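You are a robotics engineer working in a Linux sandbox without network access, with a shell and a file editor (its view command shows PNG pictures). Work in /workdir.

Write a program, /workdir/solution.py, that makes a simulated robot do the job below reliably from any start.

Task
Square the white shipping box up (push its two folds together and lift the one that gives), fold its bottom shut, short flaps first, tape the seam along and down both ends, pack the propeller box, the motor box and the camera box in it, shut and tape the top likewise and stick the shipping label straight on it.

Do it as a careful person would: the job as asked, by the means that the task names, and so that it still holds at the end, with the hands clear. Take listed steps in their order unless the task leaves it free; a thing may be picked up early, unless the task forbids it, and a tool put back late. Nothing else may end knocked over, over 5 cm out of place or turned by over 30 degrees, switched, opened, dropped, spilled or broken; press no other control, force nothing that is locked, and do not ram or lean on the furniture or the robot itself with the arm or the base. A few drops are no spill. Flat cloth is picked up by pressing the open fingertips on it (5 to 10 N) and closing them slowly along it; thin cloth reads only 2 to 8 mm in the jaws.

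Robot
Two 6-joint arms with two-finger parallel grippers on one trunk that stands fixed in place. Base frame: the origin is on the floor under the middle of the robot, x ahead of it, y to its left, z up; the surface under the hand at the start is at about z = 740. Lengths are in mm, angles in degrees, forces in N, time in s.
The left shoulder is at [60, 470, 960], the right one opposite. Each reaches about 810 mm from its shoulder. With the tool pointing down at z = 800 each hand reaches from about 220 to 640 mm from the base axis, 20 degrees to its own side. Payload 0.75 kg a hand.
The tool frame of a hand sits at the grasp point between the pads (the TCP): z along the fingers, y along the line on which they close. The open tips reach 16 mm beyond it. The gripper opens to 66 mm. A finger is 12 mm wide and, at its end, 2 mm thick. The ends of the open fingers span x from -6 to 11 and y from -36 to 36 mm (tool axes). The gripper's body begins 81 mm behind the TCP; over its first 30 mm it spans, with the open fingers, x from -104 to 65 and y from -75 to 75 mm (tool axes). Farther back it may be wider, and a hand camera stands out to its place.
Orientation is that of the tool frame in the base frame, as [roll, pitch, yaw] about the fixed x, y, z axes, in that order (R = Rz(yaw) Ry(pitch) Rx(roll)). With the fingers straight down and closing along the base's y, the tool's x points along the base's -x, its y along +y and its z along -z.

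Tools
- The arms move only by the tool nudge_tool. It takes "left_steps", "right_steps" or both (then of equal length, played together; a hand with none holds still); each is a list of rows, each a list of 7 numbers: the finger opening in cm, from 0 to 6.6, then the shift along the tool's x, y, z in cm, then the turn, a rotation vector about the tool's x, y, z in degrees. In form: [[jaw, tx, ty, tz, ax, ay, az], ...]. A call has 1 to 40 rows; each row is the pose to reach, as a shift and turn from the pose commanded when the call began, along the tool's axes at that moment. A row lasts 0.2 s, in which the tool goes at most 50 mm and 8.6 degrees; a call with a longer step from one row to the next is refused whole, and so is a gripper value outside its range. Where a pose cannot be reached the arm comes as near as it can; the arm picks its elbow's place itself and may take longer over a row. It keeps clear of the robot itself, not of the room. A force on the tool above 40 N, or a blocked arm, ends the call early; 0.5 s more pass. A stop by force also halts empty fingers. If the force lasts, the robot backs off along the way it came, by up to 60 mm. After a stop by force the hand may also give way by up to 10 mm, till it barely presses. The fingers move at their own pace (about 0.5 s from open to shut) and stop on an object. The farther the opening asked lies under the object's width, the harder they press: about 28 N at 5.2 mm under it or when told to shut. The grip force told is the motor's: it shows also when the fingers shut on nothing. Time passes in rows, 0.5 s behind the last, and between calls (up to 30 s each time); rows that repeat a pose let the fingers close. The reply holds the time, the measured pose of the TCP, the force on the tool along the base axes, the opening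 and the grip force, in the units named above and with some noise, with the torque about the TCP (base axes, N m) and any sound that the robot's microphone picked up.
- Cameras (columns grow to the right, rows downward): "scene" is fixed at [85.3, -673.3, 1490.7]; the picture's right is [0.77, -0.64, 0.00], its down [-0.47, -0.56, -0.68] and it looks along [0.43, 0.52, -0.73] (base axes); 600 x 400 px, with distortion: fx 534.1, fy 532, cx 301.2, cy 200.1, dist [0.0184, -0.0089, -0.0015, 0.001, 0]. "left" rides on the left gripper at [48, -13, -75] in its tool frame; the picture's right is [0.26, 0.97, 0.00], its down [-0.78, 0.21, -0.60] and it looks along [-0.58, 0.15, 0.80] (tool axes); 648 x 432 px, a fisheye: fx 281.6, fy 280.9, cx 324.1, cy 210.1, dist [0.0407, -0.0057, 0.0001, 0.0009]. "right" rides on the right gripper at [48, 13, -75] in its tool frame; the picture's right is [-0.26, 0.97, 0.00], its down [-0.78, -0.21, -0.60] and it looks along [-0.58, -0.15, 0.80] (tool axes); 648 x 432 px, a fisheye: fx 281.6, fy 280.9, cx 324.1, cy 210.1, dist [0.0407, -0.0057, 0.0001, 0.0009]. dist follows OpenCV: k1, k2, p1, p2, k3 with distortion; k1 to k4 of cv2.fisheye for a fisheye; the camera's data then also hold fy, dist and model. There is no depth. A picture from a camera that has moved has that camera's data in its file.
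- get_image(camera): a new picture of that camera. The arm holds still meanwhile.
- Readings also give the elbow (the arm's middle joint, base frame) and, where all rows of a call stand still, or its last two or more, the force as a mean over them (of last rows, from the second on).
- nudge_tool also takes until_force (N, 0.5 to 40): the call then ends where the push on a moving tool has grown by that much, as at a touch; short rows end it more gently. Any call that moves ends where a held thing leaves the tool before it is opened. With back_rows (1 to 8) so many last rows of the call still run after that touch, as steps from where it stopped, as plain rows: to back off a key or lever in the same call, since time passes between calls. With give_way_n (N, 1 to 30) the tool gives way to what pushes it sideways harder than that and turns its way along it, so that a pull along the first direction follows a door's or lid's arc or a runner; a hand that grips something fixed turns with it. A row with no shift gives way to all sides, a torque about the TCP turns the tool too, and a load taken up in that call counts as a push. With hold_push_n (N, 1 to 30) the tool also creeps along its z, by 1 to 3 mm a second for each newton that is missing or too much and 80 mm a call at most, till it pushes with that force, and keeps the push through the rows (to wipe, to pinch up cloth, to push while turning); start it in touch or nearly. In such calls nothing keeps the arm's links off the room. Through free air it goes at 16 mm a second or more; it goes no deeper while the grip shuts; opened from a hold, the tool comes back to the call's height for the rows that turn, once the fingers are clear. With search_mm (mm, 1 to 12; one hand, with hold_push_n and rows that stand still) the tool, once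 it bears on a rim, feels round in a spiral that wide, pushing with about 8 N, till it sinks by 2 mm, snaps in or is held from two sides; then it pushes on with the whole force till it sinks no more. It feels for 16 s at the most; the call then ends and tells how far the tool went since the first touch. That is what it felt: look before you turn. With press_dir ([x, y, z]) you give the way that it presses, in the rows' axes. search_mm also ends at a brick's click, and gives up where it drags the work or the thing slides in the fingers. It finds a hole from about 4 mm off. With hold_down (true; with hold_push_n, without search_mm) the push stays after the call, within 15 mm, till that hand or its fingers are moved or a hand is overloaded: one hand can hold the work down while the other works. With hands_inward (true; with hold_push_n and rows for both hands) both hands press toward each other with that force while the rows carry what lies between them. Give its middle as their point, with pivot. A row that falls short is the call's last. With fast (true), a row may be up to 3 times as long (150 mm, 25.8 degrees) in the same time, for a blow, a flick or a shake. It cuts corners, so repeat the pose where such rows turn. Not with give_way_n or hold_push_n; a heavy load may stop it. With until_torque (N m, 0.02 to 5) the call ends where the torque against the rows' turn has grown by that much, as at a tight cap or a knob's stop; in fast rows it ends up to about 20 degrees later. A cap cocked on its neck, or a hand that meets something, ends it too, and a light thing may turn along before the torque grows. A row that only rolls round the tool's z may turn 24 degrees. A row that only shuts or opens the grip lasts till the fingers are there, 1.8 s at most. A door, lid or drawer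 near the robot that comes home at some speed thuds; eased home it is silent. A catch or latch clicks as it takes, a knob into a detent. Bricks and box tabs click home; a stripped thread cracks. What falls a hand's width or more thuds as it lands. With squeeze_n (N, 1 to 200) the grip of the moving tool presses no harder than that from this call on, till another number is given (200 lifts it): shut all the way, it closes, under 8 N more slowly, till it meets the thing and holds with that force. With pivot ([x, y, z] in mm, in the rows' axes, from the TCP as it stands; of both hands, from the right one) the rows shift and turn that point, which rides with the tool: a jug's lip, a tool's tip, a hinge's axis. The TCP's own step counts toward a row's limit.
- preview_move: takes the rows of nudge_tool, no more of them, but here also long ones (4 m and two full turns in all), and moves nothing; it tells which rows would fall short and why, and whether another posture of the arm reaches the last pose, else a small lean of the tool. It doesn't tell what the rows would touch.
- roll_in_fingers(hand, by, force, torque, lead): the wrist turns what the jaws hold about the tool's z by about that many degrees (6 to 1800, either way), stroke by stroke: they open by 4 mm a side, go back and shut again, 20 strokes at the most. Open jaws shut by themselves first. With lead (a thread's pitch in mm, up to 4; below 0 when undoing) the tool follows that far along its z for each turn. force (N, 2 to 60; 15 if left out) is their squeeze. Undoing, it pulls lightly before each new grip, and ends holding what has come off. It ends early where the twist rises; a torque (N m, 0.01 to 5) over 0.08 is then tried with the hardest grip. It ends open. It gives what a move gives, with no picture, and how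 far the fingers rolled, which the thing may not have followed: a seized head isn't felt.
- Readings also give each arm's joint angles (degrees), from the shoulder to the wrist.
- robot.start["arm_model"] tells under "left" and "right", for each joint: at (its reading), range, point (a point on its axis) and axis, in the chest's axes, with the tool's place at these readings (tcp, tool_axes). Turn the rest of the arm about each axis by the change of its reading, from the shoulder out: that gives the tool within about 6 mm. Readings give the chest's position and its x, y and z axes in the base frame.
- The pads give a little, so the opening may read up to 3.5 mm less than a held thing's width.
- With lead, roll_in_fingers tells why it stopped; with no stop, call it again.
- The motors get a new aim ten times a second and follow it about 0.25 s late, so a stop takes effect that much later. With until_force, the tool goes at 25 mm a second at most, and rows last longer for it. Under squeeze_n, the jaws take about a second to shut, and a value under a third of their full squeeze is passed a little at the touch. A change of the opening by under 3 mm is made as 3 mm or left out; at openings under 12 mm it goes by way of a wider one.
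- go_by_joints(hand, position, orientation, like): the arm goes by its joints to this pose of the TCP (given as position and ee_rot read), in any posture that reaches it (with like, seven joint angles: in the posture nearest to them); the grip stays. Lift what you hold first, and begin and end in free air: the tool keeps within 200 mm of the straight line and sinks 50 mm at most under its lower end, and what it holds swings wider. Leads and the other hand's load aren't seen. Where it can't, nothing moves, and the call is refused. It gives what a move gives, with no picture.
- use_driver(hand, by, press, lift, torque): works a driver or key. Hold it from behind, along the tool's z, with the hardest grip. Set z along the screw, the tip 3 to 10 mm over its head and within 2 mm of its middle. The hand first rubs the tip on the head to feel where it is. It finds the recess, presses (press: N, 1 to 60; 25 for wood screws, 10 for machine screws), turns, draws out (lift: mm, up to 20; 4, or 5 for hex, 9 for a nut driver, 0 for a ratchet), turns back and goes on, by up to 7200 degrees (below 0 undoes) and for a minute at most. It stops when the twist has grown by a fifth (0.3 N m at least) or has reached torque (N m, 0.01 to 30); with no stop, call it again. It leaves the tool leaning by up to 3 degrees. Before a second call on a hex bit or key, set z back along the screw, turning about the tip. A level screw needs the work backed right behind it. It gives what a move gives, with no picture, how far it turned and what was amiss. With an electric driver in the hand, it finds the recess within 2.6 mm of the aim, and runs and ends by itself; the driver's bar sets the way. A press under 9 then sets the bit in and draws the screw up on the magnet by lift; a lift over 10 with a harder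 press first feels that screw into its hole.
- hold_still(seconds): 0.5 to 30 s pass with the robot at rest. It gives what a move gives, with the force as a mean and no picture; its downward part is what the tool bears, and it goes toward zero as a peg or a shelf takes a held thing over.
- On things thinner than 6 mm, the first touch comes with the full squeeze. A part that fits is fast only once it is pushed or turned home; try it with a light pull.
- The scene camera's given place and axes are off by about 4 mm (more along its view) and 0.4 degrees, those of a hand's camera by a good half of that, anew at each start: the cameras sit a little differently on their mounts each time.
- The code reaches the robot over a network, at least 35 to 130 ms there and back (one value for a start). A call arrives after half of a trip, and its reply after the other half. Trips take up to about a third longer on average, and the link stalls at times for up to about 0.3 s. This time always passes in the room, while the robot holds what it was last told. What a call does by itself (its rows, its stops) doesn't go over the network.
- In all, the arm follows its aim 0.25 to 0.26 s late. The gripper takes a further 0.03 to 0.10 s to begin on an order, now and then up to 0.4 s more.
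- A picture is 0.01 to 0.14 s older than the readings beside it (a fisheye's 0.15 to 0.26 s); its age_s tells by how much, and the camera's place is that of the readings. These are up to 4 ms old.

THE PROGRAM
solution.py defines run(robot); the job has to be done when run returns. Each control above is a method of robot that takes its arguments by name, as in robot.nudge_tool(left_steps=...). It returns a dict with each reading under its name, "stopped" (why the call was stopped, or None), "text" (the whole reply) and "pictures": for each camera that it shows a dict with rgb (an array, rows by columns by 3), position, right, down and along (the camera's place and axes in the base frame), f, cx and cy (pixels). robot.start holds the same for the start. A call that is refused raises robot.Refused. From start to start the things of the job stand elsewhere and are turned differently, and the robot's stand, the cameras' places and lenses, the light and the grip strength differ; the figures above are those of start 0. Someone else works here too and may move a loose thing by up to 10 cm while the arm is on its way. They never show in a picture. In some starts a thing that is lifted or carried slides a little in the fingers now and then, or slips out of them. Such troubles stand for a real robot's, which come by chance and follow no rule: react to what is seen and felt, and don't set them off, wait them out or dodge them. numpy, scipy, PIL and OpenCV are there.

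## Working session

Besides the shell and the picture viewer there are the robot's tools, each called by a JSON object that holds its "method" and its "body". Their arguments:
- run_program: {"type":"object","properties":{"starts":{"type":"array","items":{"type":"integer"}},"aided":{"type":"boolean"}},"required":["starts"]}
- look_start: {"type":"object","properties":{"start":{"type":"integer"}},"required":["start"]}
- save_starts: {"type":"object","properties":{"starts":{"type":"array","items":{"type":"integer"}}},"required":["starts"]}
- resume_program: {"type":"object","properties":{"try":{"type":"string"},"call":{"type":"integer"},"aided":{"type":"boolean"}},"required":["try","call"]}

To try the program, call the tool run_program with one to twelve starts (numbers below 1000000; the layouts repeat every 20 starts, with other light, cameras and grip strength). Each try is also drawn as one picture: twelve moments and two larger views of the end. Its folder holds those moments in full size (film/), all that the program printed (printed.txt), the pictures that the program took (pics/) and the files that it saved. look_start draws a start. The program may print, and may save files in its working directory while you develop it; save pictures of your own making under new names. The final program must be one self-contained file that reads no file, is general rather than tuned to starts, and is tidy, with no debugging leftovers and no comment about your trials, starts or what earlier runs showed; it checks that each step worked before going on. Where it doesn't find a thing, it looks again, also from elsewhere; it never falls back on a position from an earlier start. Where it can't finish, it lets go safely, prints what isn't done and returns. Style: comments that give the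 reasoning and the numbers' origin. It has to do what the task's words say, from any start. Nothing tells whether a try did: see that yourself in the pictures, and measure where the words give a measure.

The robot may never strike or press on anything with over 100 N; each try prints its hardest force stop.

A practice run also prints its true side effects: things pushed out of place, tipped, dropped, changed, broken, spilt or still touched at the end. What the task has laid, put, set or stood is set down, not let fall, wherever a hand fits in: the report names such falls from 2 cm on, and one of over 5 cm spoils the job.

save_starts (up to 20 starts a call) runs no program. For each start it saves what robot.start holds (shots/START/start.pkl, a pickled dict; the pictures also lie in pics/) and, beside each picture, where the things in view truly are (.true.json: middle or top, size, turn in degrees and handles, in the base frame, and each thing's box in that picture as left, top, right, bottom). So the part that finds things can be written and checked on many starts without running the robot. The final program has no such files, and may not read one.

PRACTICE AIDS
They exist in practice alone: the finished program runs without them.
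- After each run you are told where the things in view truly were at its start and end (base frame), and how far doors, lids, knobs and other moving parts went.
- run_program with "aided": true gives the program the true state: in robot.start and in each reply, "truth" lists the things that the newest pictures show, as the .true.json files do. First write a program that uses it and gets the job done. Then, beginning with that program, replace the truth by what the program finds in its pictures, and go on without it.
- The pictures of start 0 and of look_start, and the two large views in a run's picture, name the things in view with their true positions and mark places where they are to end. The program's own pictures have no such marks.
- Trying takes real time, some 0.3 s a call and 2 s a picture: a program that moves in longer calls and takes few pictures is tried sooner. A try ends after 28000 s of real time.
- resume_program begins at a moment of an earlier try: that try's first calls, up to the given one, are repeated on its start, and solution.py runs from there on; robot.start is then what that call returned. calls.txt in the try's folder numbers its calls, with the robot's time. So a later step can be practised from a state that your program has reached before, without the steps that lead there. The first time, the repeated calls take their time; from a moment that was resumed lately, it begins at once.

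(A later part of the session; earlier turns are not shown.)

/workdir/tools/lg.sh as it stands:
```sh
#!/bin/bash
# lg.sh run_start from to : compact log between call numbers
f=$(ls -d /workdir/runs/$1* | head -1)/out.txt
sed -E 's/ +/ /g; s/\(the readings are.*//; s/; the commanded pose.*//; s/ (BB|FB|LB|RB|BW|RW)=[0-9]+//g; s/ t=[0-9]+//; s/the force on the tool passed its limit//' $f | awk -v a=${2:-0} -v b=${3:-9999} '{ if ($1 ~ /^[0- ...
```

{"method": "run_program", "body": {"starts": [112,113,114,115,116,117,118,119], "aided": true}}

```text
start 112: the program ran to its end; ended at 1313 s after 765 calls; force stops 0; side effects: none; picture: runs/166_start112/film.png
truly, at the start (base frame, mm): white shipping box middle [426.0, -162.0, 742.0], turned -102.0 degrees; propeller box middle [340.0, 55.0, 755.0], turned -86.0 degrees; white shipping box inside top [382.0, -153.0, 818.0], turned -102.0 degrees; motor box middle [247.0, -7.0, 760.0], turned 165.0 degrees; camera box middle [247.0, 118.0, 757.0], turned -103.0 degrees; shipping label middle [432.0, 171.0, 815.0], turned -105.0 degrees; white shipping box back top flap middle [482.0, -327.0, 751.0], turned to 0.0 degrees (shut 90.0, open 0.0); white shipping box back wall middle [395.0, -309.0, 751.0], turned to 178.0 degrees (shut 90.0, open 0.0); white shipping box right top flap middle [471.0, -361.0, 744.0], turned to -0.0 degrees (shut 90.0, open 0.0); white shipping box right wall middle [388.0, -344.0, 744.0], turned to 2.0 degrees (shut 90.0, open 0.0); white shipping box front top flap middle [513.0, -181.0, 742.0], turned to 0.0 degrees (shut 90.0, open 0.0); white shipping box back bottom flap middle [308.0, -291.0, 751.0], turned to 0.0 degrees (shut 90.0, open 0.0);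 white shipping box right bottom flap middle [305.0, -326.0, 744.0], turned to -0.0 degrees (shut 90.0, open 0.0); white shipping box left top flap middle [516.0, -146.0, 748.0], turned to 0.0 degrees (shut 90.0, open 0.0); white shipping box left wall middle [433.0, -128.0, 748.0], turned to 2.0 degrees (shut 90.0, open 0.0); label feeder middle [458.0, 164.0, 777.0], turned -105.0 degrees
truly, at the end (base frame, mm): white shipping box middle [336.0, -144.0, 793.0], turned 128.0 degrees; shipping label middle [422.0, -79.0, 845.0], turned -142.0 degrees; green clip-in battery middle [330.0, 447.0, 754.0], turned -90.0 degrees; nose camera middle [231.0, 480.0, 750.0], turned -90.0 degrees; blue tape gun middle [407.0, -560.0, 769.0], turned 3.0 degrees; purple flight controller middle [230.0, 550.0, 745.0], turned -90.0 degrees; top plate middle [333.0, 540.0, 747.0], turned -90.0 degrees; red trainer propeller middle [481.0, 500.0, 750.0], turned 0.0 degrees; speed controller deck middle [275.0, 660.0, 752.0], turned -90.0 degrees; white shipping box left top flap middle [441.0, -154.0, 839.0], turned to 89.8 degrees (shut 90.0, open 0.0); white shipping box front top flap middle [366.0, -121.0, 843.0], turned to 90.1 degrees (shut 90.0, open 0.0); label feeder middle [458.0, 164.0, 777.0], turned -105.0 degrees
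truly, parts that move: white shipping box back top flap turns from 90 (shut) to 0 (open) degrees: 0 at the start, -64.5 to 90.3 on the way, 90.1 at the end; white shipping box back wall turns from 90 (shut) to 0 (open) degrees: 178 at the start, 49.5 to 178 on the way, 91.5 at the end; white shipping box right top flap turns from 90 (shut) to 0 (open) degrees: -0 at the start, -0.6 to 152.7 on the way, 89.8 at the end; white shipping box right wall turns from 90 (shut) to 0 (open) degrees: 2 at the start, 2 to 130.5 on the way, 88.5 at the end; white shipping box front top flap turns from 90 (shut) to 0 (open) degrees: 0 at the start, -68 to 90.3 on the way, 90.1 at the end; white shipping box back bottom flap turns from 90 (shut) to 0 (open) degrees: 0 at the start, -1.5 to 90.4 on the way, 90 at the end; white shipping box right bottom flap turns from 90 (shut) to 0 (open) degrees: -0 at the start, -0.6 to 155.1 on the way, 89.7 at the end; white shipping box left top flap turns from 90 (shut) to 0 (open) degrees: 0 at the start, -0.6 to 144.9 on the way, 89.8 at the end
The box is packed, taped and labelled.

start 113: the program ran to its end; ended at 1272 s after 745 calls; force stops 18, the hardest at 40 N; side effects: parcel back top is still touched; parcel front top is still touched; picture: runs/166_start113/film.png
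truly, at the start (base frame, mm): white shipping box middle [433.0, -180.0, 742.0], turned -90.0 degrees; propeller box middle [443.0, 55.0, 755.0], turned -88.0 degrees; white shipping box inside top [388.0, -180.0, 818.0], turned -90.0 degrees; motor box middle [368.0, 25.0, 760.0], turned -45.0 degrees; camera box middle [364.0, 189.0, 757.0], turned 174.0 degrees; shipping label middle [565.0, 85.0, 815.0], turned -90.0 degrees; white shipping box front bottom flap middle [344.0, -180.0, 742.0], turned to 0.0 degrees (shut 90.0, open 0.0); white shipping box back bottom flap middle [344.0, -330.0, 751.0], turned to 0.0 degrees (shut 90.0, open 0.0); white shipping box left bottom flap middle [348.0, -145.0, 748.0], turned to 0.0 degrees (shut 90.0, open 0.0); white shipping box back wall middle [433.0, -330.0, 751.0], turned to 178.0 degrees (shut 90.0, open 0.0); white shipping box left wall middle [433.0, -145.0, 748.0], turned to 2.0 degrees (shut 90.0, open 0.0); white shipping box right bottom flap middle [348.0, -365.0, 744.0], turned to -0.0 degrees (shut 90.0, open 0.0); white shipping box right wall middle [433.0, -365.0, 744.0], turned to 2.0 degrees (shut 90.0, open 0.0); label feeder middle [591.0, 85.0, 777.0], turned -90.0 degrees; white shipping box left top flap middle [518.0, -145.0, 748.0], turned to 0.0 degrees (shut 90.0, open 0.0); white shipping box front top flap middle [522.0, -180.0, 742.0], turned to 0.0 degrees (shut 90.0, open 0.0)
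truly, at the end (base frame, mm): white shipping box middle [383.0, -136.0, 792.0], turned 128.0 degrees; shipping label middle [565.0, 85.0, 815.0], turned -90.0 degrees; white shipping box front top flap middle [385.0, -134.0, 881.0], turned to 4.0 degrees (shut 90.0, open 0.0); white shipping box back top flap middle [491.0, -44.0, 879.0], turned to 18.6 degrees (shut 90.0, open 0.0); white shipping box left top flap middle [487.0, -146.0, 848.0], turned to 76.5 degrees (shut 90.0, open 0.0); white shipping box right top flap middle [397.0, -28.0, 841.0], turned to 87.8 degrees (shut 90.0, open 0.0); white shipping box back wall middle [500.0, -37.0, 792.0], turned to 91.9 degrees (shut 90.0, open 0.0); white shipping box front bottom flap middle [413.0, -112.0, 742.0], turned to 90.0 degrees (shut 90.0, open 0.0); white shipping box left wall middle [511.0, -174.0, 792.0], turned to 88.1 degrees (shut 90.0, open 0.0); white shipping box right wall middle [372.0, 1.0, 792.0], turned to 88.1 degrees (shut 90.0, open 0.0); white shipping box back bottom flap middle [470.0, -61.0, 742.0], turned to 90.0 degrees (shut 90.0, open 0.0); label feeder middle [591.0, 85.0, 777.0], turned -90.0 degrees; leaflet middle [824.0, -245.0, 873.0], turned -90.0 degrees
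truly, parts that move: white shipping box front bottom flap turns from 90 (shut) to 0 (open) degrees: 0 at the start, -1.5 to 90.4 on the way, 90 at the end; white shipping box back bottom flap turns from 90 (shut) to 0 (open) degrees: 0 at the start, -1.6 to 90.4 on the way, 90 at the end; white shipping box left bottom flap turns from 90 (shut) to 0 (open) degrees: 0 at the start, -0.6 to 154.7 on the way, 89.7 at the end; white shipping box back wall turns from 90 (shut) to 0 (open) degrees: 178 at the start, 49.1 to 178 on the way, 91.9 at the end; white shipping box left wall turns from 90 (shut) to 0 (open) degrees: 2 at the start, 2 to 130.9 on the way, 88.1 at the end; white shipping box right bottom flap turns from 90 (shut) to 0 (open) degrees: -0 at the start, -1.5 to 154.6 on the way, 89.7 at the end; white shipping box right wall turns from 90 (shut) to 0 (open) degrees: 2 at the start, 2 to 130.9 on the way, 88.1 at the end; white shipping box left top flap turns from 90 (shut) to 0 (open) degrees: 0 at the start, 0 to 129.1 on the way, 76.5 at the end
While trying to pack the propeller box: the propeller box is not in the fingers.
While trying to fold the top's long flaps: stopped in row 10 (right hand): the force on the tool passed its li
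While trying to fold the top's long flaps: stopped in row 11 (right hand): the force on the tool passed its li
While trying to fold the top's long flaps: stopped in row 10 (right hand): the force on the tool passed its li
While trying to fold the top's long flaps: stopped in row 11 (right hand): the force on the tool passed its li
While trying to fold the top's long flaps: stopped in row 10 (right hand): the force on the tool passed its li
While trying to fold the top's long flaps: stopped in row 11 (right hand): the force on the tool passed its li

start 114: the program ran to its end; ended at 1285 s after 784 calls; force stops 0; side effects: none; picture: runs/166_start114/film.png
truly, at the start (base frame, mm): white shipping box middle [430.0, -138.0, 742.0], turned -109.0 degrees; propeller box middle [443.0, 187.0, 755.0], turned -87.0 degrees; white shipping box inside top [388.0, -123.0, 818.0], turned -109.0 degrees; motor box middle [370.0, 142.0, 760.0], turned -103.0 degrees; camera box middle [352.0, 234.0, 757.0], turned -54.0 degrees; shipping label middle [584.0, 155.0, 815.0], turned -101.0 degrees; white shipping box front bottom flap middle [347.0, -109.0, 742.0], turned to 0.0 degrees (shut 90.0, open 0.0); white shipping box left wall middle [442.0, -105.0, 748.0], turned to 2.0 degrees (shut 90.0, open 0.0); white shipping box back wall middle [381.0, -280.0, 751.0], turned to 178.0 degrees (shut 90.0, open 0.0); white shipping box left bottom flap middle [362.0, -77.0, 748.0], turned to 0.0 degrees (shut 90.0, open 0.0); white shipping box back bottom flap middle [297.0, -250.0, 751.0], turned to 0.0 degrees (shut 90.0, open 0.0); white shipping box right wall middle [369.0, -313.0, 744.0], turned to 2.0 degrees (shut 90.0, open 0.0);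 white shipping box right bottom flap middle [289.0, -285.0, 744.0], turned to -0.0 degrees (shut 90.0, open 0.0); white shipping box front top flap middle [514.0, -168.0, 742.0], turned to 0.0 degrees (shut 90.0, open 0.0); white shipping box left top flap middle [522.0, -133.0, 748.0], turned to 0.0 degrees (shut 90.0, open 0.0); white shipping box back top flap middle [465.0, -309.0, 751.0], turned to 0.0 degrees (shut 90.0, open 0.0)
truly, at the end (base frame, mm): white shipping box middle [335.0, -162.0, 792.0], turned 138.0 degrees; shipping label middle [408.0, -82.0, 845.0], turned -131.0 degrees; nose camera middle [332.0, 580.0, 750.0], turned -90.0 degrees; blue tape gun middle [486.0, -513.0, 769.0], turned -3.0 degrees; green clip-in battery middle [430.0, 547.0, 754.0], turned -90.0 degrees; white shipping box front top flap middle [360.0, -133.0, 843.0], turned to 90.2 degrees (shut 90.0, open 0.0); purple flight controller middle [330.0, 650.0, 745.0], turned -90.0 degrees; white shipping box left top flap middle [439.0, -153.0, 839.0], turned to 89.9 degrees (shut 90.0, open 0.0)
truly, parts that move: white shipping box front bottom flap turns from 90 (shut) to 0 (open) degrees: 0 at the start, -1.5 to 90.4 on the way, 90 at the end; white shipping box left wall turns from 90 (shut) to 0 (open) degrees: 2 at the start, 2 to 129.9 on the way, 88.3 at the end; white shipping box back wall turns from 90 (shut) to 0 (open) degrees: 178 at the start, 50.1 to 178 on the way, 91.7 at the end; white shipping box left bottom flap turns from 90 (shut) to 0 (open) degrees: 0 at the start, -0.3 to 152.2 on the way, 89.7 at the end; white shipping box back bottom flap turns from 90 (shut) to 0 (open) degrees: 0 at the start, -1.5 to 90.3 on the way, 90 at the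 end; white shipping box right wall turns from 90 (shut) to 0 (open) degrees: 2 at the start, 2 to 129.9 on the way, 88.3 at the end; white shipping box right bottom flap turns from 90 (shut) to 0 (open) degrees: -0 at the start, -0 to 152.4 on the way, 89.8 at the end; white shipping box front top flap turns from 90 (shut) to 0 (open) degrees: 0 at the start, -63.9 to 90.3 on the way, 90.2 at the end
While trying to open the flat box: the propeller box has left the fingers.
While trying to pack the camera box: the camera box has left the fingers.
The box is packed, taped and labelled.

start 115: the program ran to its end; ended at 1339 s after 734 calls; force stops 0; side effects: none; picture: runs/166_start115/film.png
truly, at the start (base frame, mm): white shipping box middle [363.0, -177.0, 742.0], turned -84.0 degrees; propeller box middle [348.0, 50.0, 755.0], turned -148.0 degrees; white shipping box inside top [318.0, -181.0, 818.0], turned -84.0 degrees; motor box middle [377.0, 251.0, 760.0], turned 81.0 degrees; camera box middle [276.0, 218.0, 757.0], turned 157.0 degrees; shipping label middle [519.0, 150.0, 815.0], turned -69.0 degrees; white shipping box left wall middle [359.0, -142.0, 748.0], turned to 2.0 degrees (shut 90.0, open 0.0); white shipping box left bottom flap middle [275.0, -150.0, 748.0], turned to 0.0 degrees (shut 90.0, open 0.0); white shipping box front bottom flap middle [274.0, -186.0, 742.0], turned to 0.0 degrees (shut 90.0, open 0.0); white shipping box left top flap middle [444.0, -134.0, 748.0], turned to 0.0 degrees (shut 90.0, open 0.0); white shipping box front top flap middle [451.0, -168.0, 742.0], turned to 0.0 degrees (shut 90.0, open 0.0); white shipping box back wall middle [377.0, -326.0, 751.0], turned to 178.0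 degrees (shut 90.0, open 0.0); white shipping box back bottom flap middle [289.0, -335.0, 751.0], turned to 0.0 degrees (shut 90.0, open 0.0); white shipping box back top flap middle [466.0, -317.0, 751.0], turned to 0.0 degrees (shut 90.0, open 0.0); white shipping box right wall middle [381.0, -361.0, 744.0], turned to 2.0 degrees (shut 90.0, open 0.0); white shipping box right bottom flap middle [296.0, -369.0, 744.0], turned to -0.0 degrees (shut 90.0, open 0.0)
truly, at the end (base frame, mm): white shipping box middle [313.0, -167.0, 792.0], turned 139.0 degrees; shipping label middle [381.0, -83.0, 845.0], turned -132.0 degrees; nose camera middle [281.0, 530.0, 750.0], turned -90.0 degrees; green clip-in battery middle [380.0, 497.0, 754.0], turned -90.0 degrees; purple flight controller middle [280.0, 600.0, 745.0], turned -90.0 degrees; blue tape gun middle [493.0, -486.0, 769.0], turned 6.0 degrees; top plate middle [383.0, 590.0, 747.0], turned -90.0 degrees; white shipping box front top flap middle [338.0, -138.0, 843.0], turned to 90.2 degrees (shut 90.0, open 0.0); white shipping box left top flap middle [416.0, -156.0, 839.0], turned to 89.9 degrees (shut 90.0, open 0.0); white shipping box left wall middle [446.0, -179.0, 792.0], turned to 87.4 degrees (shut 90.0, open 0.0)
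truly, parts that move: white shipping box left wall turns from 90 (shut) to 0 (open) degrees: 2 at the start, 2 to 130.3 on the way, 87.4 at the end; white shipping box left bottom flap turns from 90 (shut) to 0 (open) degrees: 0 at the start, -0.9 to 152.8 on the way, 89.7 at the end; white shipping box front bottom flap turns from 90 (shut) to 0 (open) degrees: 0 at the start, -1.5 to 90.3 on the way, 90 at the end; white shipping box left top flap turns from 90 (shut) to 0 (open) degrees: 0 at the start, -0.4 to 151.4 on the way, 89.9 at the end; white shipping box front top flap turns from 90 (shut) to 0 (open) degrees: 0 at the start, -68 to 90.4 on the way, 90.2 at the end; white shipping box back wall turns from 90 (shut) to 0 (open) degrees: 178 at the start, 49.7 to 178 on the way, 92.6 at the end; white shipping box back bottom flap turns from 90 (shut) to 0 (open) degrees: 0 at the start, -1.5 to 90.3 on the way, 90 at the end; white shipping box back top flap turns from 90 (shut) to 0 (open) degrees: 0 at the start, -62.6 to 90.4 on the way, 90.2 at the end
The box is packed, taped and labelled.

start 116: the program ran to its end; ended at 1431 s after 830 calls; force stops 1, the hardest at 40 N; side effects: none; picture: runs/166_start116/film.png
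truly, at the start (base frame, mm): white shipping box middle [268.0, -134.0, 742.0], turned -84.0 degrees; propeller box middle [319.0, 203.0, 755.0], turned 20.0 degrees; white shipping box inside top [224.0, -139.0, 818.0], turned -84.0 degrees; motor box middle [366.0, 48.0, 760.0], turned -63.0 degrees; camera box middle [246.0, 84.0, 757.0], turned -117.0 degrees; shipping label middle [539.0, 61.0, 815.0], turned -104.0 degrees; label feeder middle [564.0, 54.0, 777.0], turned -104.0 degrees; white shipping box back top flap middle [371.0, -275.0, 751.0], turned to 0.0 degrees (shut 90.0, open 0.0); white shipping box back wall middle [282.0, -284.0, 751.0], turned to 178.0 degrees (shut 90.0, open 0.0); white shipping box front top flap middle [356.0, -126.0, 742.0], turned to 0.0 degrees (shut 90.0, open 0.0); white shipping box left top flap middle [349.0, -91.0, 748.0], turned to 0.0 degrees (shut 90.0, open 0.0); white shipping box left wall middle [265.0, -100.0, 748.0], turned to 2.0 degrees (shut 90.0, open 0.0); white shipping box back bottom flap middle [194.0, -292.0, 751.0], turned to 0.0 degrees (shut 90.0, open 0.0); leaflet middle [674.0, -310.0, 873.0], turned -87.0 degrees; white shipping box front bottom flap middle [180.0, -143.0, 742.0], turned to 0.0 degrees (shut 90.0, open 0.0); green clip-in battery middle [330.0, 447.0, 754.0], turned -90.0 degrees
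truly, at the end (base frame, mm): white shipping box middle [335.0, -149.0, 793.0], turned 128.0 degrees; shipping label middle [423.0, -82.0, 845.0], turned -142.0 degrees; green clip-in battery middle [330.0, 447.0, 754.0], turned -90.0 degrees; nose camera middle [231.0, 480.0, 750.0], turned -90.0 degrees; blue tape gun middle [370.0, -603.0, 769.0], turned 6.0 degrees; purple flight controller middle [230.0, 550.0, 745.0], turned -90.0 degrees; top plate middle [333.0, 540.0, 747.0], turned -90.0 degrees; red trainer propeller middle [481.0, 500.0, 750.0], turned 0.0 degrees; white shipping box left top flap middle [439.0, -158.0, 839.0], turned to 89.8 degrees (shut 90.0, open 0.0); speed controller deck middle [275.0, 660.0, 752.0], turned -90.0 degrees; white shipping box front top flap middle [365.0, -125.0, 843.0], turned to 90.1 degrees (shut 90.0, open 0.0); white shipping box left wall middle [463.0, -188.0, 793.0], turned to 88.3 degrees (shut 90.0, open 0.0)
truly, parts that move: white shipping box back top flap turns from 90 (shut) to 0 (open) degrees: 0 at the start, -62.1 to 90.3 on the way, 90.1 at the end; white shipping box back wall turns from 90 (shut) to 0 (open) degrees: 178 at the start, 49.4 to 178 on the way, 91.7 at the end; white shipping box front top flap turns from 90 (shut) to 0 (open) degrees: 0 at the start, -67.4 to 90.3 on the way, 90.1 at the end; white shipping box left top flap turns from 90 (shut) to 0 (open) degrees: 0 at the start, -0.5 to 144.9 on the way, 89.8 at the end; white shipping box left wall turns from 90 (shut) to 0 (open) degrees: 2 at the start, 2 to 130.6 on the way, 88.3 at the end; white shipping box back bottom flap turns from 90 (shut) to 0 (open) degrees: 0 at the start, -2 to 90.4 on the way, 90 at the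 end; white shipping box front bottom flap turns from 90 (shut) to 0 (open) degrees: 0 at the start, -1.5 to 90.3 on the way, 90 at the end; white shipping box left bottom flap turns from 90 (shut) to 0 (open) degrees: 0 at the start, -0.8 to 153.7 on the way, 89.7 at the end
While trying to pack the propeller box: the propeller box seems to have been moved.
The box is packed, taped and labelled.

start 117: the program ran to its end; ended at 1290 s after 760 calls; force stops 0; side effects: none; picture: runs/166_start117/film.png
truly, at the start (base frame, mm): white shipping box middle [424.0, -123.0, 742.0], turned -94.0 degrees; propeller box middle [468.0, 99.0, 755.0], turned -77.0 degrees; white shipping box inside top [379.0, -120.0, 818.0], turned -94.0 degrees; motor box middle [343.0, 87.0, 760.0], turned 97.0 degrees; camera box middle [447.0, 239.0, 757.0], turned 53.0 degrees; shipping label middle [559.0, 136.0, 815.0], turned -85.0 degrees; white shipping box left bottom flap middle [341.0, -83.0, 748.0], turned to 0.0 degrees (shut 90.0, open 0.0); white shipping box front bottom flap middle [335.0, -117.0, 742.0], turned to 0.0 degrees (shut 90.0, open 0.0); white shipping box left wall middle [426.0, -88.0, 748.0], turned to 2.0 degrees (shut 90.0, open 0.0); white shipping box back bottom flap middle [326.0, -267.0, 751.0], turned to 0.0 degrees (shut 90.0, open 0.0); white shipping box back wall middle [415.0, -273.0, 751.0], turned to 178.0 degrees (shut 90.0, open 0.0); white shipping box right bottom flap middle [328.0, -302.0, 744.0], turned to -0.0 degrees (shut 90.0, open 0.0); white shipping box left top flap middle [511.0, -93.0, 748.0], turned to 0.0 degrees (shut 90.0, open 0.0); white shipping box front top flap middle [513.0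, -129.0, 742.0], turned to 0.0 degrees (shut 90.0, open 0.0); white shipping box right wall middle [412.0, -308.0, 744.0], turned to 2.0 degrees (shut 90.0, open 0.0); white shipping box back top flap middle [503.0, -278.0, 751.0], turned to 0.0 degrees (shut 90.0, open 0.0)
truly, at the end (base frame, mm): white shipping box middle [333.0, -165.0, 793.0], turned 139.0 degrees; shipping label middle [408.0, -84.0, 845.0], turned -130.0 degrees; nose camera middle [332.0, 530.0, 750.0], turned -90.0 degrees; blue tape gun middle [458.0, -494.0, 769.0], turned 12.0 degrees; green clip-in battery middle [430.0, 497.0, 754.0], turned -90.0 degrees; purple flight controller middle [330.0, 600.0, 745.0], turned -90.0 degrees; white shipping box front top flap middle [358.0, -136.0, 843.0], turned to 90.2 degrees (shut 90.0, open 0.0); white shipping box left top flap middle [436.0, -155.0, 839.0], turned to 89.9 degrees (shut 90.0, open 0.0); top plate middle [433.0, 590.0, 747.0], turned -90.0 degrees
truly, parts that move: white shipping box left bottom flap turns from 90 (shut) to 0 (open) degrees: 0 at the start, -0.9 to 155.1 on the way, 89.7 at the end; white shipping box front bottom flap turns from 90 (shut) to 0 (open) degrees: 0 at the start, -1.5 to 90.5 on the way, 90 at the end; white shipping box left wall turns from 90 (shut) to 0 (open) degrees: 2 at the start, 2 to 131.3 on the way, 87.5 at the end; white shipping box back bottom flap turns from 90 (shut) to 0 (open) degrees: 0 at the start, -2.1 to 90.4 on the way, 90 at the end; white shipping box back wall turns from 90 (shut) to 0 (open) degrees: 178 at the start, 48.7 to 178 on the way, 92.5 at the end; white shipping box right bottom flap turns from 90 (shut) to 0 (open) degrees: -0 at the start, -0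 to 155.8 on the way, 89.8 at the end; white shipping box left top flap turns from 90 (shut) to 0 (open) degrees: 0 at the start, -0.6 to 152.2 on the way, 89.9 at the end; white shipping box front top flap turns from 90 (shut) to 0 (open) degrees: 0 at the start, -65.3 to 90.3 on the way, 90.2 at the end
The box is packed, taped and labelled.

start 118: the program ran to its end; ended at 1380 s after 819 calls; force stops 0; side effects: none; picture: runs/166_start118/film.png
truly, at the start (base frame, mm): white shipping box middle [329.0, -228.0, 742.0], turned -108.0 degrees; propeller box middle [343.0, -44.0, 755.0], turned 21.0 degrees; white shipping box inside top [287.0, -214.0, 818.0], turned -108.0 degrees; motor box middle [221.0, -29.0, 760.0], turned 99.0 degrees; camera box middle [371.0, 141.0, 757.0], turned 17.0 degrees; shipping label middle [495.0, 66.0, 815.0], turned -55.0 degrees; white shipping box front top flap middle [414.0, -255.0, 742.0], turned to 0.0 degrees (shut 90.0, open 0.0); white shipping box left top flap middle [421.0, -221.0, 748.0], turned to 0.0 degrees (shut 90.0, open 0.0); white shipping box back top flap middle [368.0, -398.0, 751.0], turned to 0.0 degrees (shut 90.0, open 0.0); white shipping box left wall middle [340.0, -195.0, 748.0], turned to 2.0 degrees (shut 90.0, open 0.0); white shipping box back wall middle [283.0, -371.0, 751.0], turned to 178.0 degrees (shut 90.0, open 0.0); white shipping box left bottom flap middle [259.0, -168.0, 748.0], turned to 0.0 degrees (shut 90.0, open 0.0); white shipping box right top flap middle [354.0, -430.0, 744.0], turned to -0.0 degrees (shut 90.0, open 0.0); white shipping box right wall middle [273.0, -404.0, 744.0], turned to 2.0 degrees (shut 90.0, open 0.0);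 label feeder middle [516.0, 81.0, 777.0], turned -55.0 degrees; white shipping box front bottom flap middle [245.0, -201.0, 742.0], turned to 0.0 degrees (shut 90.0, open 0.0)
truly, at the end (base frame, mm): white shipping box middle [358.0, -197.0, 793.0], turned 127.0 degrees; shipping label middle [447.0, -130.0, 845.0], turned -143.0 degrees; green clip-in battery middle [330.0, 447.0, 754.0], turned -90.0 degrees; nose camera middle [232.0, 480.0, 750.0], turned -90.0 degrees; purple flight controller middle [230.0, 550.0, 745.0], turned -90.0 degrees; top plate middle [333.0, 540.0, 747.0], turned -90.0 degrees; blue tape gun middle [429.0, -590.0, 769.0], turned 0.0 degrees; white shipping box front top flap middle [389.0, -174.0, 843.0], turned to 90.1 degrees (shut 90.0, open 0.0); red trainer propeller middle [481.0, 500.0, 750.0], turned 0.0 degrees; white shipping box left top flap middle [462.0, -208.0, 839.0], turned to 89.8 degrees (shut 90.0, open 0.0); speed controller deck middle [275.0, 660.0, 752.0], turned -90.0 degrees; white shipping box left wall middle [486.0, -238.0, 793.0], turned to 88.2 degrees (shut 90.0, open 0.0)
truly, parts that move: white shipping box front top flap turns from 90 (shut) to 0 (open) degrees: 0 at the start, -65.1 to 90.3 on the way, 90.1 at the end; white shipping box left top flap turns from 90 (shut) to 0 (open) degrees: 0 at the start, -0.3 to 145 on the way, 89.8 at the end; white shipping box back top flap turns from 90 (shut) to 0 (open) degrees: 0 at the start, -65 to 90.3 on the way, 90 at the end; white shipping box left wall turns from 90 (shut) to 0 (open) degrees: 2 at the start, 2 to 129.8 on the way, 88.2 at the end; white shipping box back wall turns from 90 (shut) to 0 (open) degrees: 178 at the start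, 50.2 to 178 on the way, 91.8 at the end; white shipping box left bottom flap turns from 90 (shut) to 0 (open) degrees: 0 at the start, -1.5 to 155.7 on the way, 89.7 at the end; white shipping box right top flap turns from 90 (shut) to 0 (open) degrees: -0 at the start, -0.7 to 153.5 on the way, 89.8 at the end; white shipping box right wall turns from 90 (shut) to 0 (open) degrees: 2 at the start, 2 to 129.8 on the way, 88.2 at the end
The box is packed, taped and labelled.

start 119: the program ran to its end; ended at 1193 s after 722 calls; force stops 1, the hardest at 40 N; side effects: camera box was let fall 4 cm into its place; picture: runs/166_start119/film.png
truly, at the start (base frame, mm): propeller box middle [526.0, 59.0, 755.0], turned 62.0 degrees; white shipping box inside top [444.0, -234.0, 818.0], turned -82.0 degrees; motor box middle [366.0, -2.0, 760.0], turned -138.0 degrees; camera box middle [384.0, 172.0, 757.0], turned 84.0 degrees; shipping label middle [635.0, 107.0, 815.0], turned -82.0 degrees; white shipping box left bottom flap middle [399.0, -205.0, 748.0], turned to 0.0 degrees (shut 90.0, open 0.0); white shipping box front bottom flap middle [401.0, -240.0, 742.0], turned to 0.0 degrees (shut 90.0, open 0.0); white shipping box left wall middle [483.0, -193.0, 748.0], turned to 2.0 degrees (shut 90.0, open 0.0); white shipping box back bottom flap middle [422.0, -389.0, 751.0], turned to 0.0 degrees (shut 90.0, open 0.0); white shipping box left top flap middle [567.0, -181.0, 748.0], turned to 0.0 degrees (shut 90.0, open 0.0); white shipping box back wall middle [510.0, -376.0, 751.0], turned to 178.0 degrees (shut 90.0, open 0.0); white shipping box front top flap middle [576.0, -215.0, 742.0], turned to 0.0 degrees (shut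 90.0, open 0.0); white shipping box right bottom flap middle [431.0, -423.0, 744.0], turned to -0.0 degrees (shut 90.0, open 0.0); white shipping box right wall middle [515.0, -411.0, 744.0], turned to 2.0 degrees (shut 90.0, open 0.0); white shipping box back top flap middle [598.0, -363.0, 751.0], turned to 0.0 degrees (shut 90.0, open 0.0); white shipping box right top flap middle [599.0, -399.0, 744.0], turned to -0.0 degrees (shut 90.0, open 0.0)
truly, at the end (base frame, mm): white shipping box middle [365.0, -26.0, 792.0], turned 138.0 degrees; propeller box middle [445.0, 4.0, 762.0], turned -133.0 degrees; white shipping box inside top [417.0, 30.0, 748.0], turned 138.0 degrees; motor box middle [424.0, 77.0, 766.0], turned -41.0 degrees; camera box middle [459.0, 196.0, 775.0], turned -129.0 degrees; shipping label middle [636.0, 107.0, 820.0], turned -82.0 degrees; white shipping box right top flap middle [331.0, 108.0, 877.0], turned to -0.1 degrees (shut 90.0, open 0.0); white shipping box left top flap middle [497.0, -42.0, 877.0], turned to 1.0 degrees (shut 90.0, open 0.0); white shipping box front top flap middle [352.0, -41.0, 876.0], turned to -31.1 degrees (shut 90.0, open 0.0); white shipping box back top flap middle [476.0, 105.0, 877.0], turned to -27.9 degrees (shut 90.0, open 0.0); white shipping box right wall middle [332.0, 108.0, 792.0], turned to 87.4 degrees (shut 90.0, open 0.0); white shipping box left wall middle [497.0, -42.0, 792.0], turned to 87.4 degrees (shut 90.0, open 0.0); white shipping box back wall middle [464.0, 92.0, 792.0], turned to 92.6 degrees (shut 90.0, open 0.0); white shipping box right bottom flap middle [361.0, 83.0, 746.0], turned to 89.9 degrees (shut 90.0, open 0.0); white shipping box left bottom flap middle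 [468.0, -18.0, 746.0], turned to 89.9 degrees (shut 90.0, open 0.0); white shipping box front bottom flap middle [391.0, 2.0, 742.0], turned to 90.2 degrees (shut 90.0, open 0.0)
truly, parts that move: white shipping box left bottom flap turns from 90 (shut) to 0 (open) degrees: 0 at the start, -1.6 to 153.7 on the way, 89.9 at the end; white shipping box front bottom flap turns from 90 (shut) to 0 (open) degrees: 0 at the start, -1.2 to 90.3 on the way, 90.2 at the end; white shipping box left wall turns from 90 (shut) to 0 (open) degrees: 2 at the start, 2 to 131.9 on the way, 87.4 at the end; white shipping box back bottom flap turns from 90 (shut) to 0 (open) degrees: 0 at the start, -1.4 to 90.4 on the way, 90.1 at the end; white shipping box left top flap turns from 90 (shut) to 0 (open) degrees: 0 at the start, 0 to 1 on the way, 1 at the end; white shipping box back wall turns from 90 (shut) to 0 (open) degrees: 178 at the start, 48.1 to 178 on the way, 92.6 at the end; white shipping box front top flap turns from 90 (shut) to 0 (open) degrees: 0 at the start, -63.8 to 2.7 on the way, -31.1 at the end; white shipping box right bottom flap turns from 90 (shut) to 0 (open) degrees: -0 at the start, -0.8 to 154.3 on the way, 89.9 at the end
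While trying to pack the motor box: the camera box has left the fingers.
While trying to pack the camera box: no room to pick up the camera box.
While trying to pack the camera box: no room to pick up the camera box.
While trying to pack the camera box: no room to pick up the camera box.
While trying to pack the camera box: no room to pick up the camera box.
While trying to pack the camera box: no room to pick up the camera box.
While trying to pack the camera box: no room to pick up the camera box.
```

```bash
cd /workdir; W=170 tools/lg.sh 166_start113 440 | head -90
```

```text
 458 look on bottom [360.1 -17.8 38.9 92.3] fl [ 1. 1. -32. -31.] met 0.70 | off [6.2 3.8 0.2] yaw 129.0 tilt 90 BT=-31 FT=-32 LW=87
 share 2 651 0.00
 463 look propeller box (140, 30, 44)[] [518.1 281. 762. ] -0.7 met 0.85 | off [7.1 3. 0. ] yaw -1.0 tilt 90
STEP 463 pack the propeller box cpu=67
 463 pick propel room 65 ()
 481 stow shippi room 16 ()
 share 2 651 0.23
 498 look on bottom [362.9 -15.3 39.9 92.3] fl [ 0. 1. -32. -31.] met 0.70 | off [5.9 4.2 0.2] yaw 130.0 tilt 90 BT=-31 FT=-32 LW=87
STEP 498 pack the motor box cpu=69
 498 pick motor room 21 ()
 507 stow shippi room 27 ()
 share 3 651 0.24
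 524 look on bottom [362.8 -15.2 39.9 92.3] fl [ 2. 1. -32. -31.] met 0.68 | off [5.9 4.3 0.2] yaw 130.0 tilt 90 BT=-31 FT=-32 LW=87
STEP 524 pack the camera box cpu=70
 524 pick camera room 1 ()
 pick room 1
 1 left things [378. 192. 846.] 31 [356. 148. 891.]
 51 left q5 [378. 192. 771.] [-47. 26. 118. 35. 25. -75.]
 534 stow shippi room 39 ()
 share 4 651 0.09
 551 look on bottom [364.8 -16.8 38.2 92.3] fl [ 1. 1. -32. -31.] met 0.73 | off [6.4 4.4 0.2] yaw 128.0 tilt 90 BT=-31 FT=-32 LW=87
STEP 551 fold the top's short flaps cpu=71
 551 carry shippi room 22 ((0, 0),) [387. -99. 48. 92.3]
 570 look on bottom [387.2 -98.2 48.3 91.8] fl [ 1. 2. -32. -30.] met 0.76 | off [4.9 3. 0.2] yaw 138.0 tilt 90 BT=-31 FT=-32 LW=87
 570 crease shippi room 19 ((2, 12),)
 587 look on bottom [ 391.2 -101.6 48.4 92.4] fl [ 86. 86. -32. -30.] met 0.73 | off [5.7 1.9 0.2] yaw 138.0 tilt 90 BT=-31 FT=-32 LT=75 LW=87 RT=89
STEP 587 fold the top's long flaps cpu=75
 587 fold shippi room 39 ((35, 35),)
 call 600 STOP stopped in row 4 (right hand):  at 40 N 
 call 603 STOP stopped in row 6 (right hand):  at 40 N 
 call 606 STOP stopped in row 10 (right hand):  at 40 N 
PRINT While trying to fold the top's long flaps: stopped in row 10 (right hand):  at 40 N 
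 617 look on bottom [420.1 -90.9 46.5 92.5] fl [86. 86. 6. -5.] met 0.70 | off [5.6 3.3 0.2] yaw 137.0 tilt 90 BT=4 FT=-9 LT=74 LW=88 RT=88
STEP 617 fold the top's long flaps cpu=77
 617 fold shippi room 27 ((35, 35),)
 call 628 STOP stopped in row 4 (right hand):  at 40 N 
 call 631 STOP stopped in row 5 (right hand):  at 40 N 
 call 634 STOP stopped in row 11 (right hand):  at 40 N 
PRINT While trying to fold the top's long flaps: stopped in row 11 (right hand):  at 40 N 
 644 look on bottom [415.6 -92.6 49. 92.2] fl [86. 87. 3. -7.] met 0.78 | off [5.4 3.7 0.2] yaw 139.0 tilt 90 BT=4 FT=-9 LT=74 LW=88 RT=88
STEP 644 fold the top's long flaps cpu=78
 644 fold shippi room 39 ((35, 35),)
 call 655 STOP stopped in row 4 (right hand):  at 40 N 
 call 658 STOP stopped in row 5 (right hand):  at 40 N 
 call 661 STOP stopped in row 10 (right hand):  at 40 N 
PRINT While trying to fold the top's long flaps: stopped in row 10 (right hand):  at 40 N 
 671 look on bottom [410.5 -95.4 51.6 92.2] fl [86. 87. 4. -7.] met 0.77 | off [6. 2.7 0.2] yaw 142.0 tilt 90 BT=4 FT=-8 LT=74 LW=88 RT=88
STEP 671 fold the top's long flaps cpu=80
 671 fold shippi room 39 ((35, 35),)
 call 683 STOP stopped in row 4 (right hand):  at 40 N 
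 call 686 STOP stopped in row 7 (right hand):  at 40 N 
 call 689 STOP stopped in row 11 (right hand):  at 40 N 
PRINT While trying to fold the top's long flaps: stopped in row 11 (right hand):  at 40 N 
 699 look on bottom [ 411.9 -102.3 53.4 92.1] fl [87. 87. 6. -6.] met 0.79 | off [6.4 2.5 0.2] yaw 143.0 tilt 90 BT=4 FT=-8 LT=74 LW=88 RT=88
STEP 699 fold the top's long flaps cpu=82
 699 fold shippi room 39 ((35, 35),)
 call 710 STOP stopped in row 4 (right hand):  at 40 N 
 call 713 STOP stopped in row 6 (right hand):  at 40 N 
 call 716 STOP stopped in row 10 (right hand):  at 40 N 
PRINT While trying to fold the top's long flaps: stopped in row 10 (right hand):  at 40 N 
 726 look on bottom [ 414.3 -109.8 54.9 92.2] fl [86. 87. 7. -6.] met 0.77 | off [6.5 2.8 0.2] yaw 145.0 tilt 90 BT=4 FT=-8 LT=74 LW=88 RT=88
STEP 726 fold the top's long flaps cpu=84
 726 fold shippi room 39 ((35, 35),)
 call 737 STOP stopped in row 3 (right hand):  at 40 N 
 call 740 STOP stopped in row 7 (right hand):  at 40 N 
 call 743 STOP stopped in row 11 (right hand):  at 40 N 
PRINT While trying to fold the top's long flaps: stopped in row 11 (right hand):  at 40 N 
END 745 cpu=84
```

```bash
cd /workdir && W=170 tools/lg.sh 166_start119 380 | head -70
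```

```text
 389 look on flaps [416.2 -19.5 60.5 87.5] fl [86. 86. 47. 46.] met 0.74 | off [-2.5 1.4 -0.5] yaw -30.0 tilt 90 LW=87
STEP 389 tape the bottom cpu=68
 389 pick tape g room 28 ()
 406 tape shippi room 20 (66, 0)
 heard 423:rip 425:rip, rip, rip 429:rip 433:rip, rip, rip, rip 434:rip 442:rip 446:snap
 447 put tape g room 33 ()
 462 look on flaps [423.4 -21.1 60.9 87.8] fl [90. 90. 90. 89.] met 0.75 | off [-1.5 0.3 -0.5] yaw -29.0 tilt 90 LW=87
 tape ###########.... ###########.... ##################################### facing 0.67 -0.38
STEP 472 turn the box over cpu=72
 472 flip shippi room 16 (50, -30)
 share (5, 2, 8) 54 0.00
 504 look on bottom [415.8 -13.7 60.3 92.7] fl [2. 1. 1. 1.] met 0.68 | off [-2.1 1.9 0.2] yaw 150.0 tilt 90 LW=87
STEP 504 bend the long top flaps out cpu=74
 504 pick camera room 15 ()
 519 put camera room 17 ()
 528 carry shippi room 31 ((0, 20),) [414. 36. 48. 92.7]
 548 look on bottom [413. 35.8 47.8 92.5] fl [1. 1. 2. 2.] met 0.73 | off [-3.1 1.8 0.2] yaw 138.0 tilt 90 LW=87
 548 flare shippi room 43 ((12, 12),)
 565 look on bottom [411.9 33.9 47.8 92.6] fl [ 2. 1. -31. -29.] met 0.69 | off [-2.1 0.8 0.2] yaw 138.0 tilt 90 BT=-30 FT=-31 LW=87
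STEP 565 pack the propeller box cpu=78
 565 pick propel room 10 ()
 577 stow shippi room 30 ()
 share 2 651 0.25
 593 look on bottom [411.9 33.6 47.8 92.6] fl [ 2. 1. -31. -29.] met 0.74 | off [-2.1 0.5 0.2] yaw 138.0 tilt 90 BT=-30 FT=-31 LW=87
STEP 593 pack the motor box cpu=80
 593 pick camera room 10 ()
 call 607 STOP stopped in row 8 (left hand): the held thing left the tool
PRINT While trying to pack the motor box: the camera box has left the fingers.
 616 look on bottom [411.8 33.7 47.9 92.7] fl [ 2. 1. -28. -29.] met 0.74 | off [-2.1 0.5 0.2] yaw 138.0 tilt 90 BT=-28 FT=-31 LW=87
 share 4 651 0.00
 664 look camera box (48, 34, 70)[] [515.6 12.2 775. ] 48.1 met 0.66 | off [ 56.6 -183.8 0. ] yaw -129.0 tilt 90
STEP 664 pack the motor box cpu=86
 664 pick motor room 31 ()
 677 stow shippi room 38 ()
 share 3 651 0.25
 697 look on bottom [411.7 33.8 47.8 92.7] fl [ 2. 1. -28. -29.] met 0.73 | off [-2.2 0.7 0.2] yaw 138.0 tilt 90 BT=-28 FT=-31 LW=87
STEP 697 pack the camera box cpu=87
PRINT While trying to pack the camera box: no room to pick up the camera box.
 702 look on bottom [411.9 34. 47.8 92.6] fl [ 2. 1. -28. -29.] met 0.73 | off [-2.1 0.9 0.2] yaw 138.0 tilt 90 BT=-28 FT=-31 LW=87
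STEP 702 pack the camera box cpu=87
PRINT While trying to pack the camera box: no room to pick up the camera box.
 707 look on bottom [411.9 33.9 47.8 92.7] fl [ 2. 1. -28. -29.] met 0.74 | off [-2. 0.7 0.2] yaw 138.0 tilt 90 BT=-28 FT=-31 LW=87
STEP 707 pack the camera box cpu=88
PRINT While trying to pack the camera box: no room to pick up the camera box.
 712 look on bottom [411.9 33.8 47.8 92.7] fl [ 2. 1. -28. -29.] met 0.73 | off [-2. 0.6 0.2] yaw 138.0 tilt 90 BT=-28 FT=-31 LW=87
STEP 712 pack the camera box cpu=88
PRINT While trying to pack the camera box: no room to pick up the camera box.
 717 look on bottom [411.8 33.8 47.9 92.7] fl [ 2. 1. -28. -29.] met 0.73 | off [-2. 0.6 0.2] yaw 138.0 tilt 90 BT=-28 FT=-31 LW=87
STEP 717 pack the camera box cpu=89
PRINT While trying to pack the camera box: no room to pick up the camera box.
 722 look on bottom [411.7 33.8 47.8 92.7] fl [ 2. 1. -28. -29.] met 0.75 | off [-2.1 0.6 0.2] yaw 138.0 tilt 90 BT=-28 FT=-31 LW=87
STEP 722 pack the camera box cpu=90
PRINT While trying to pack the camera box: no room to pick up the camera box.
END 722 cpu=91
```

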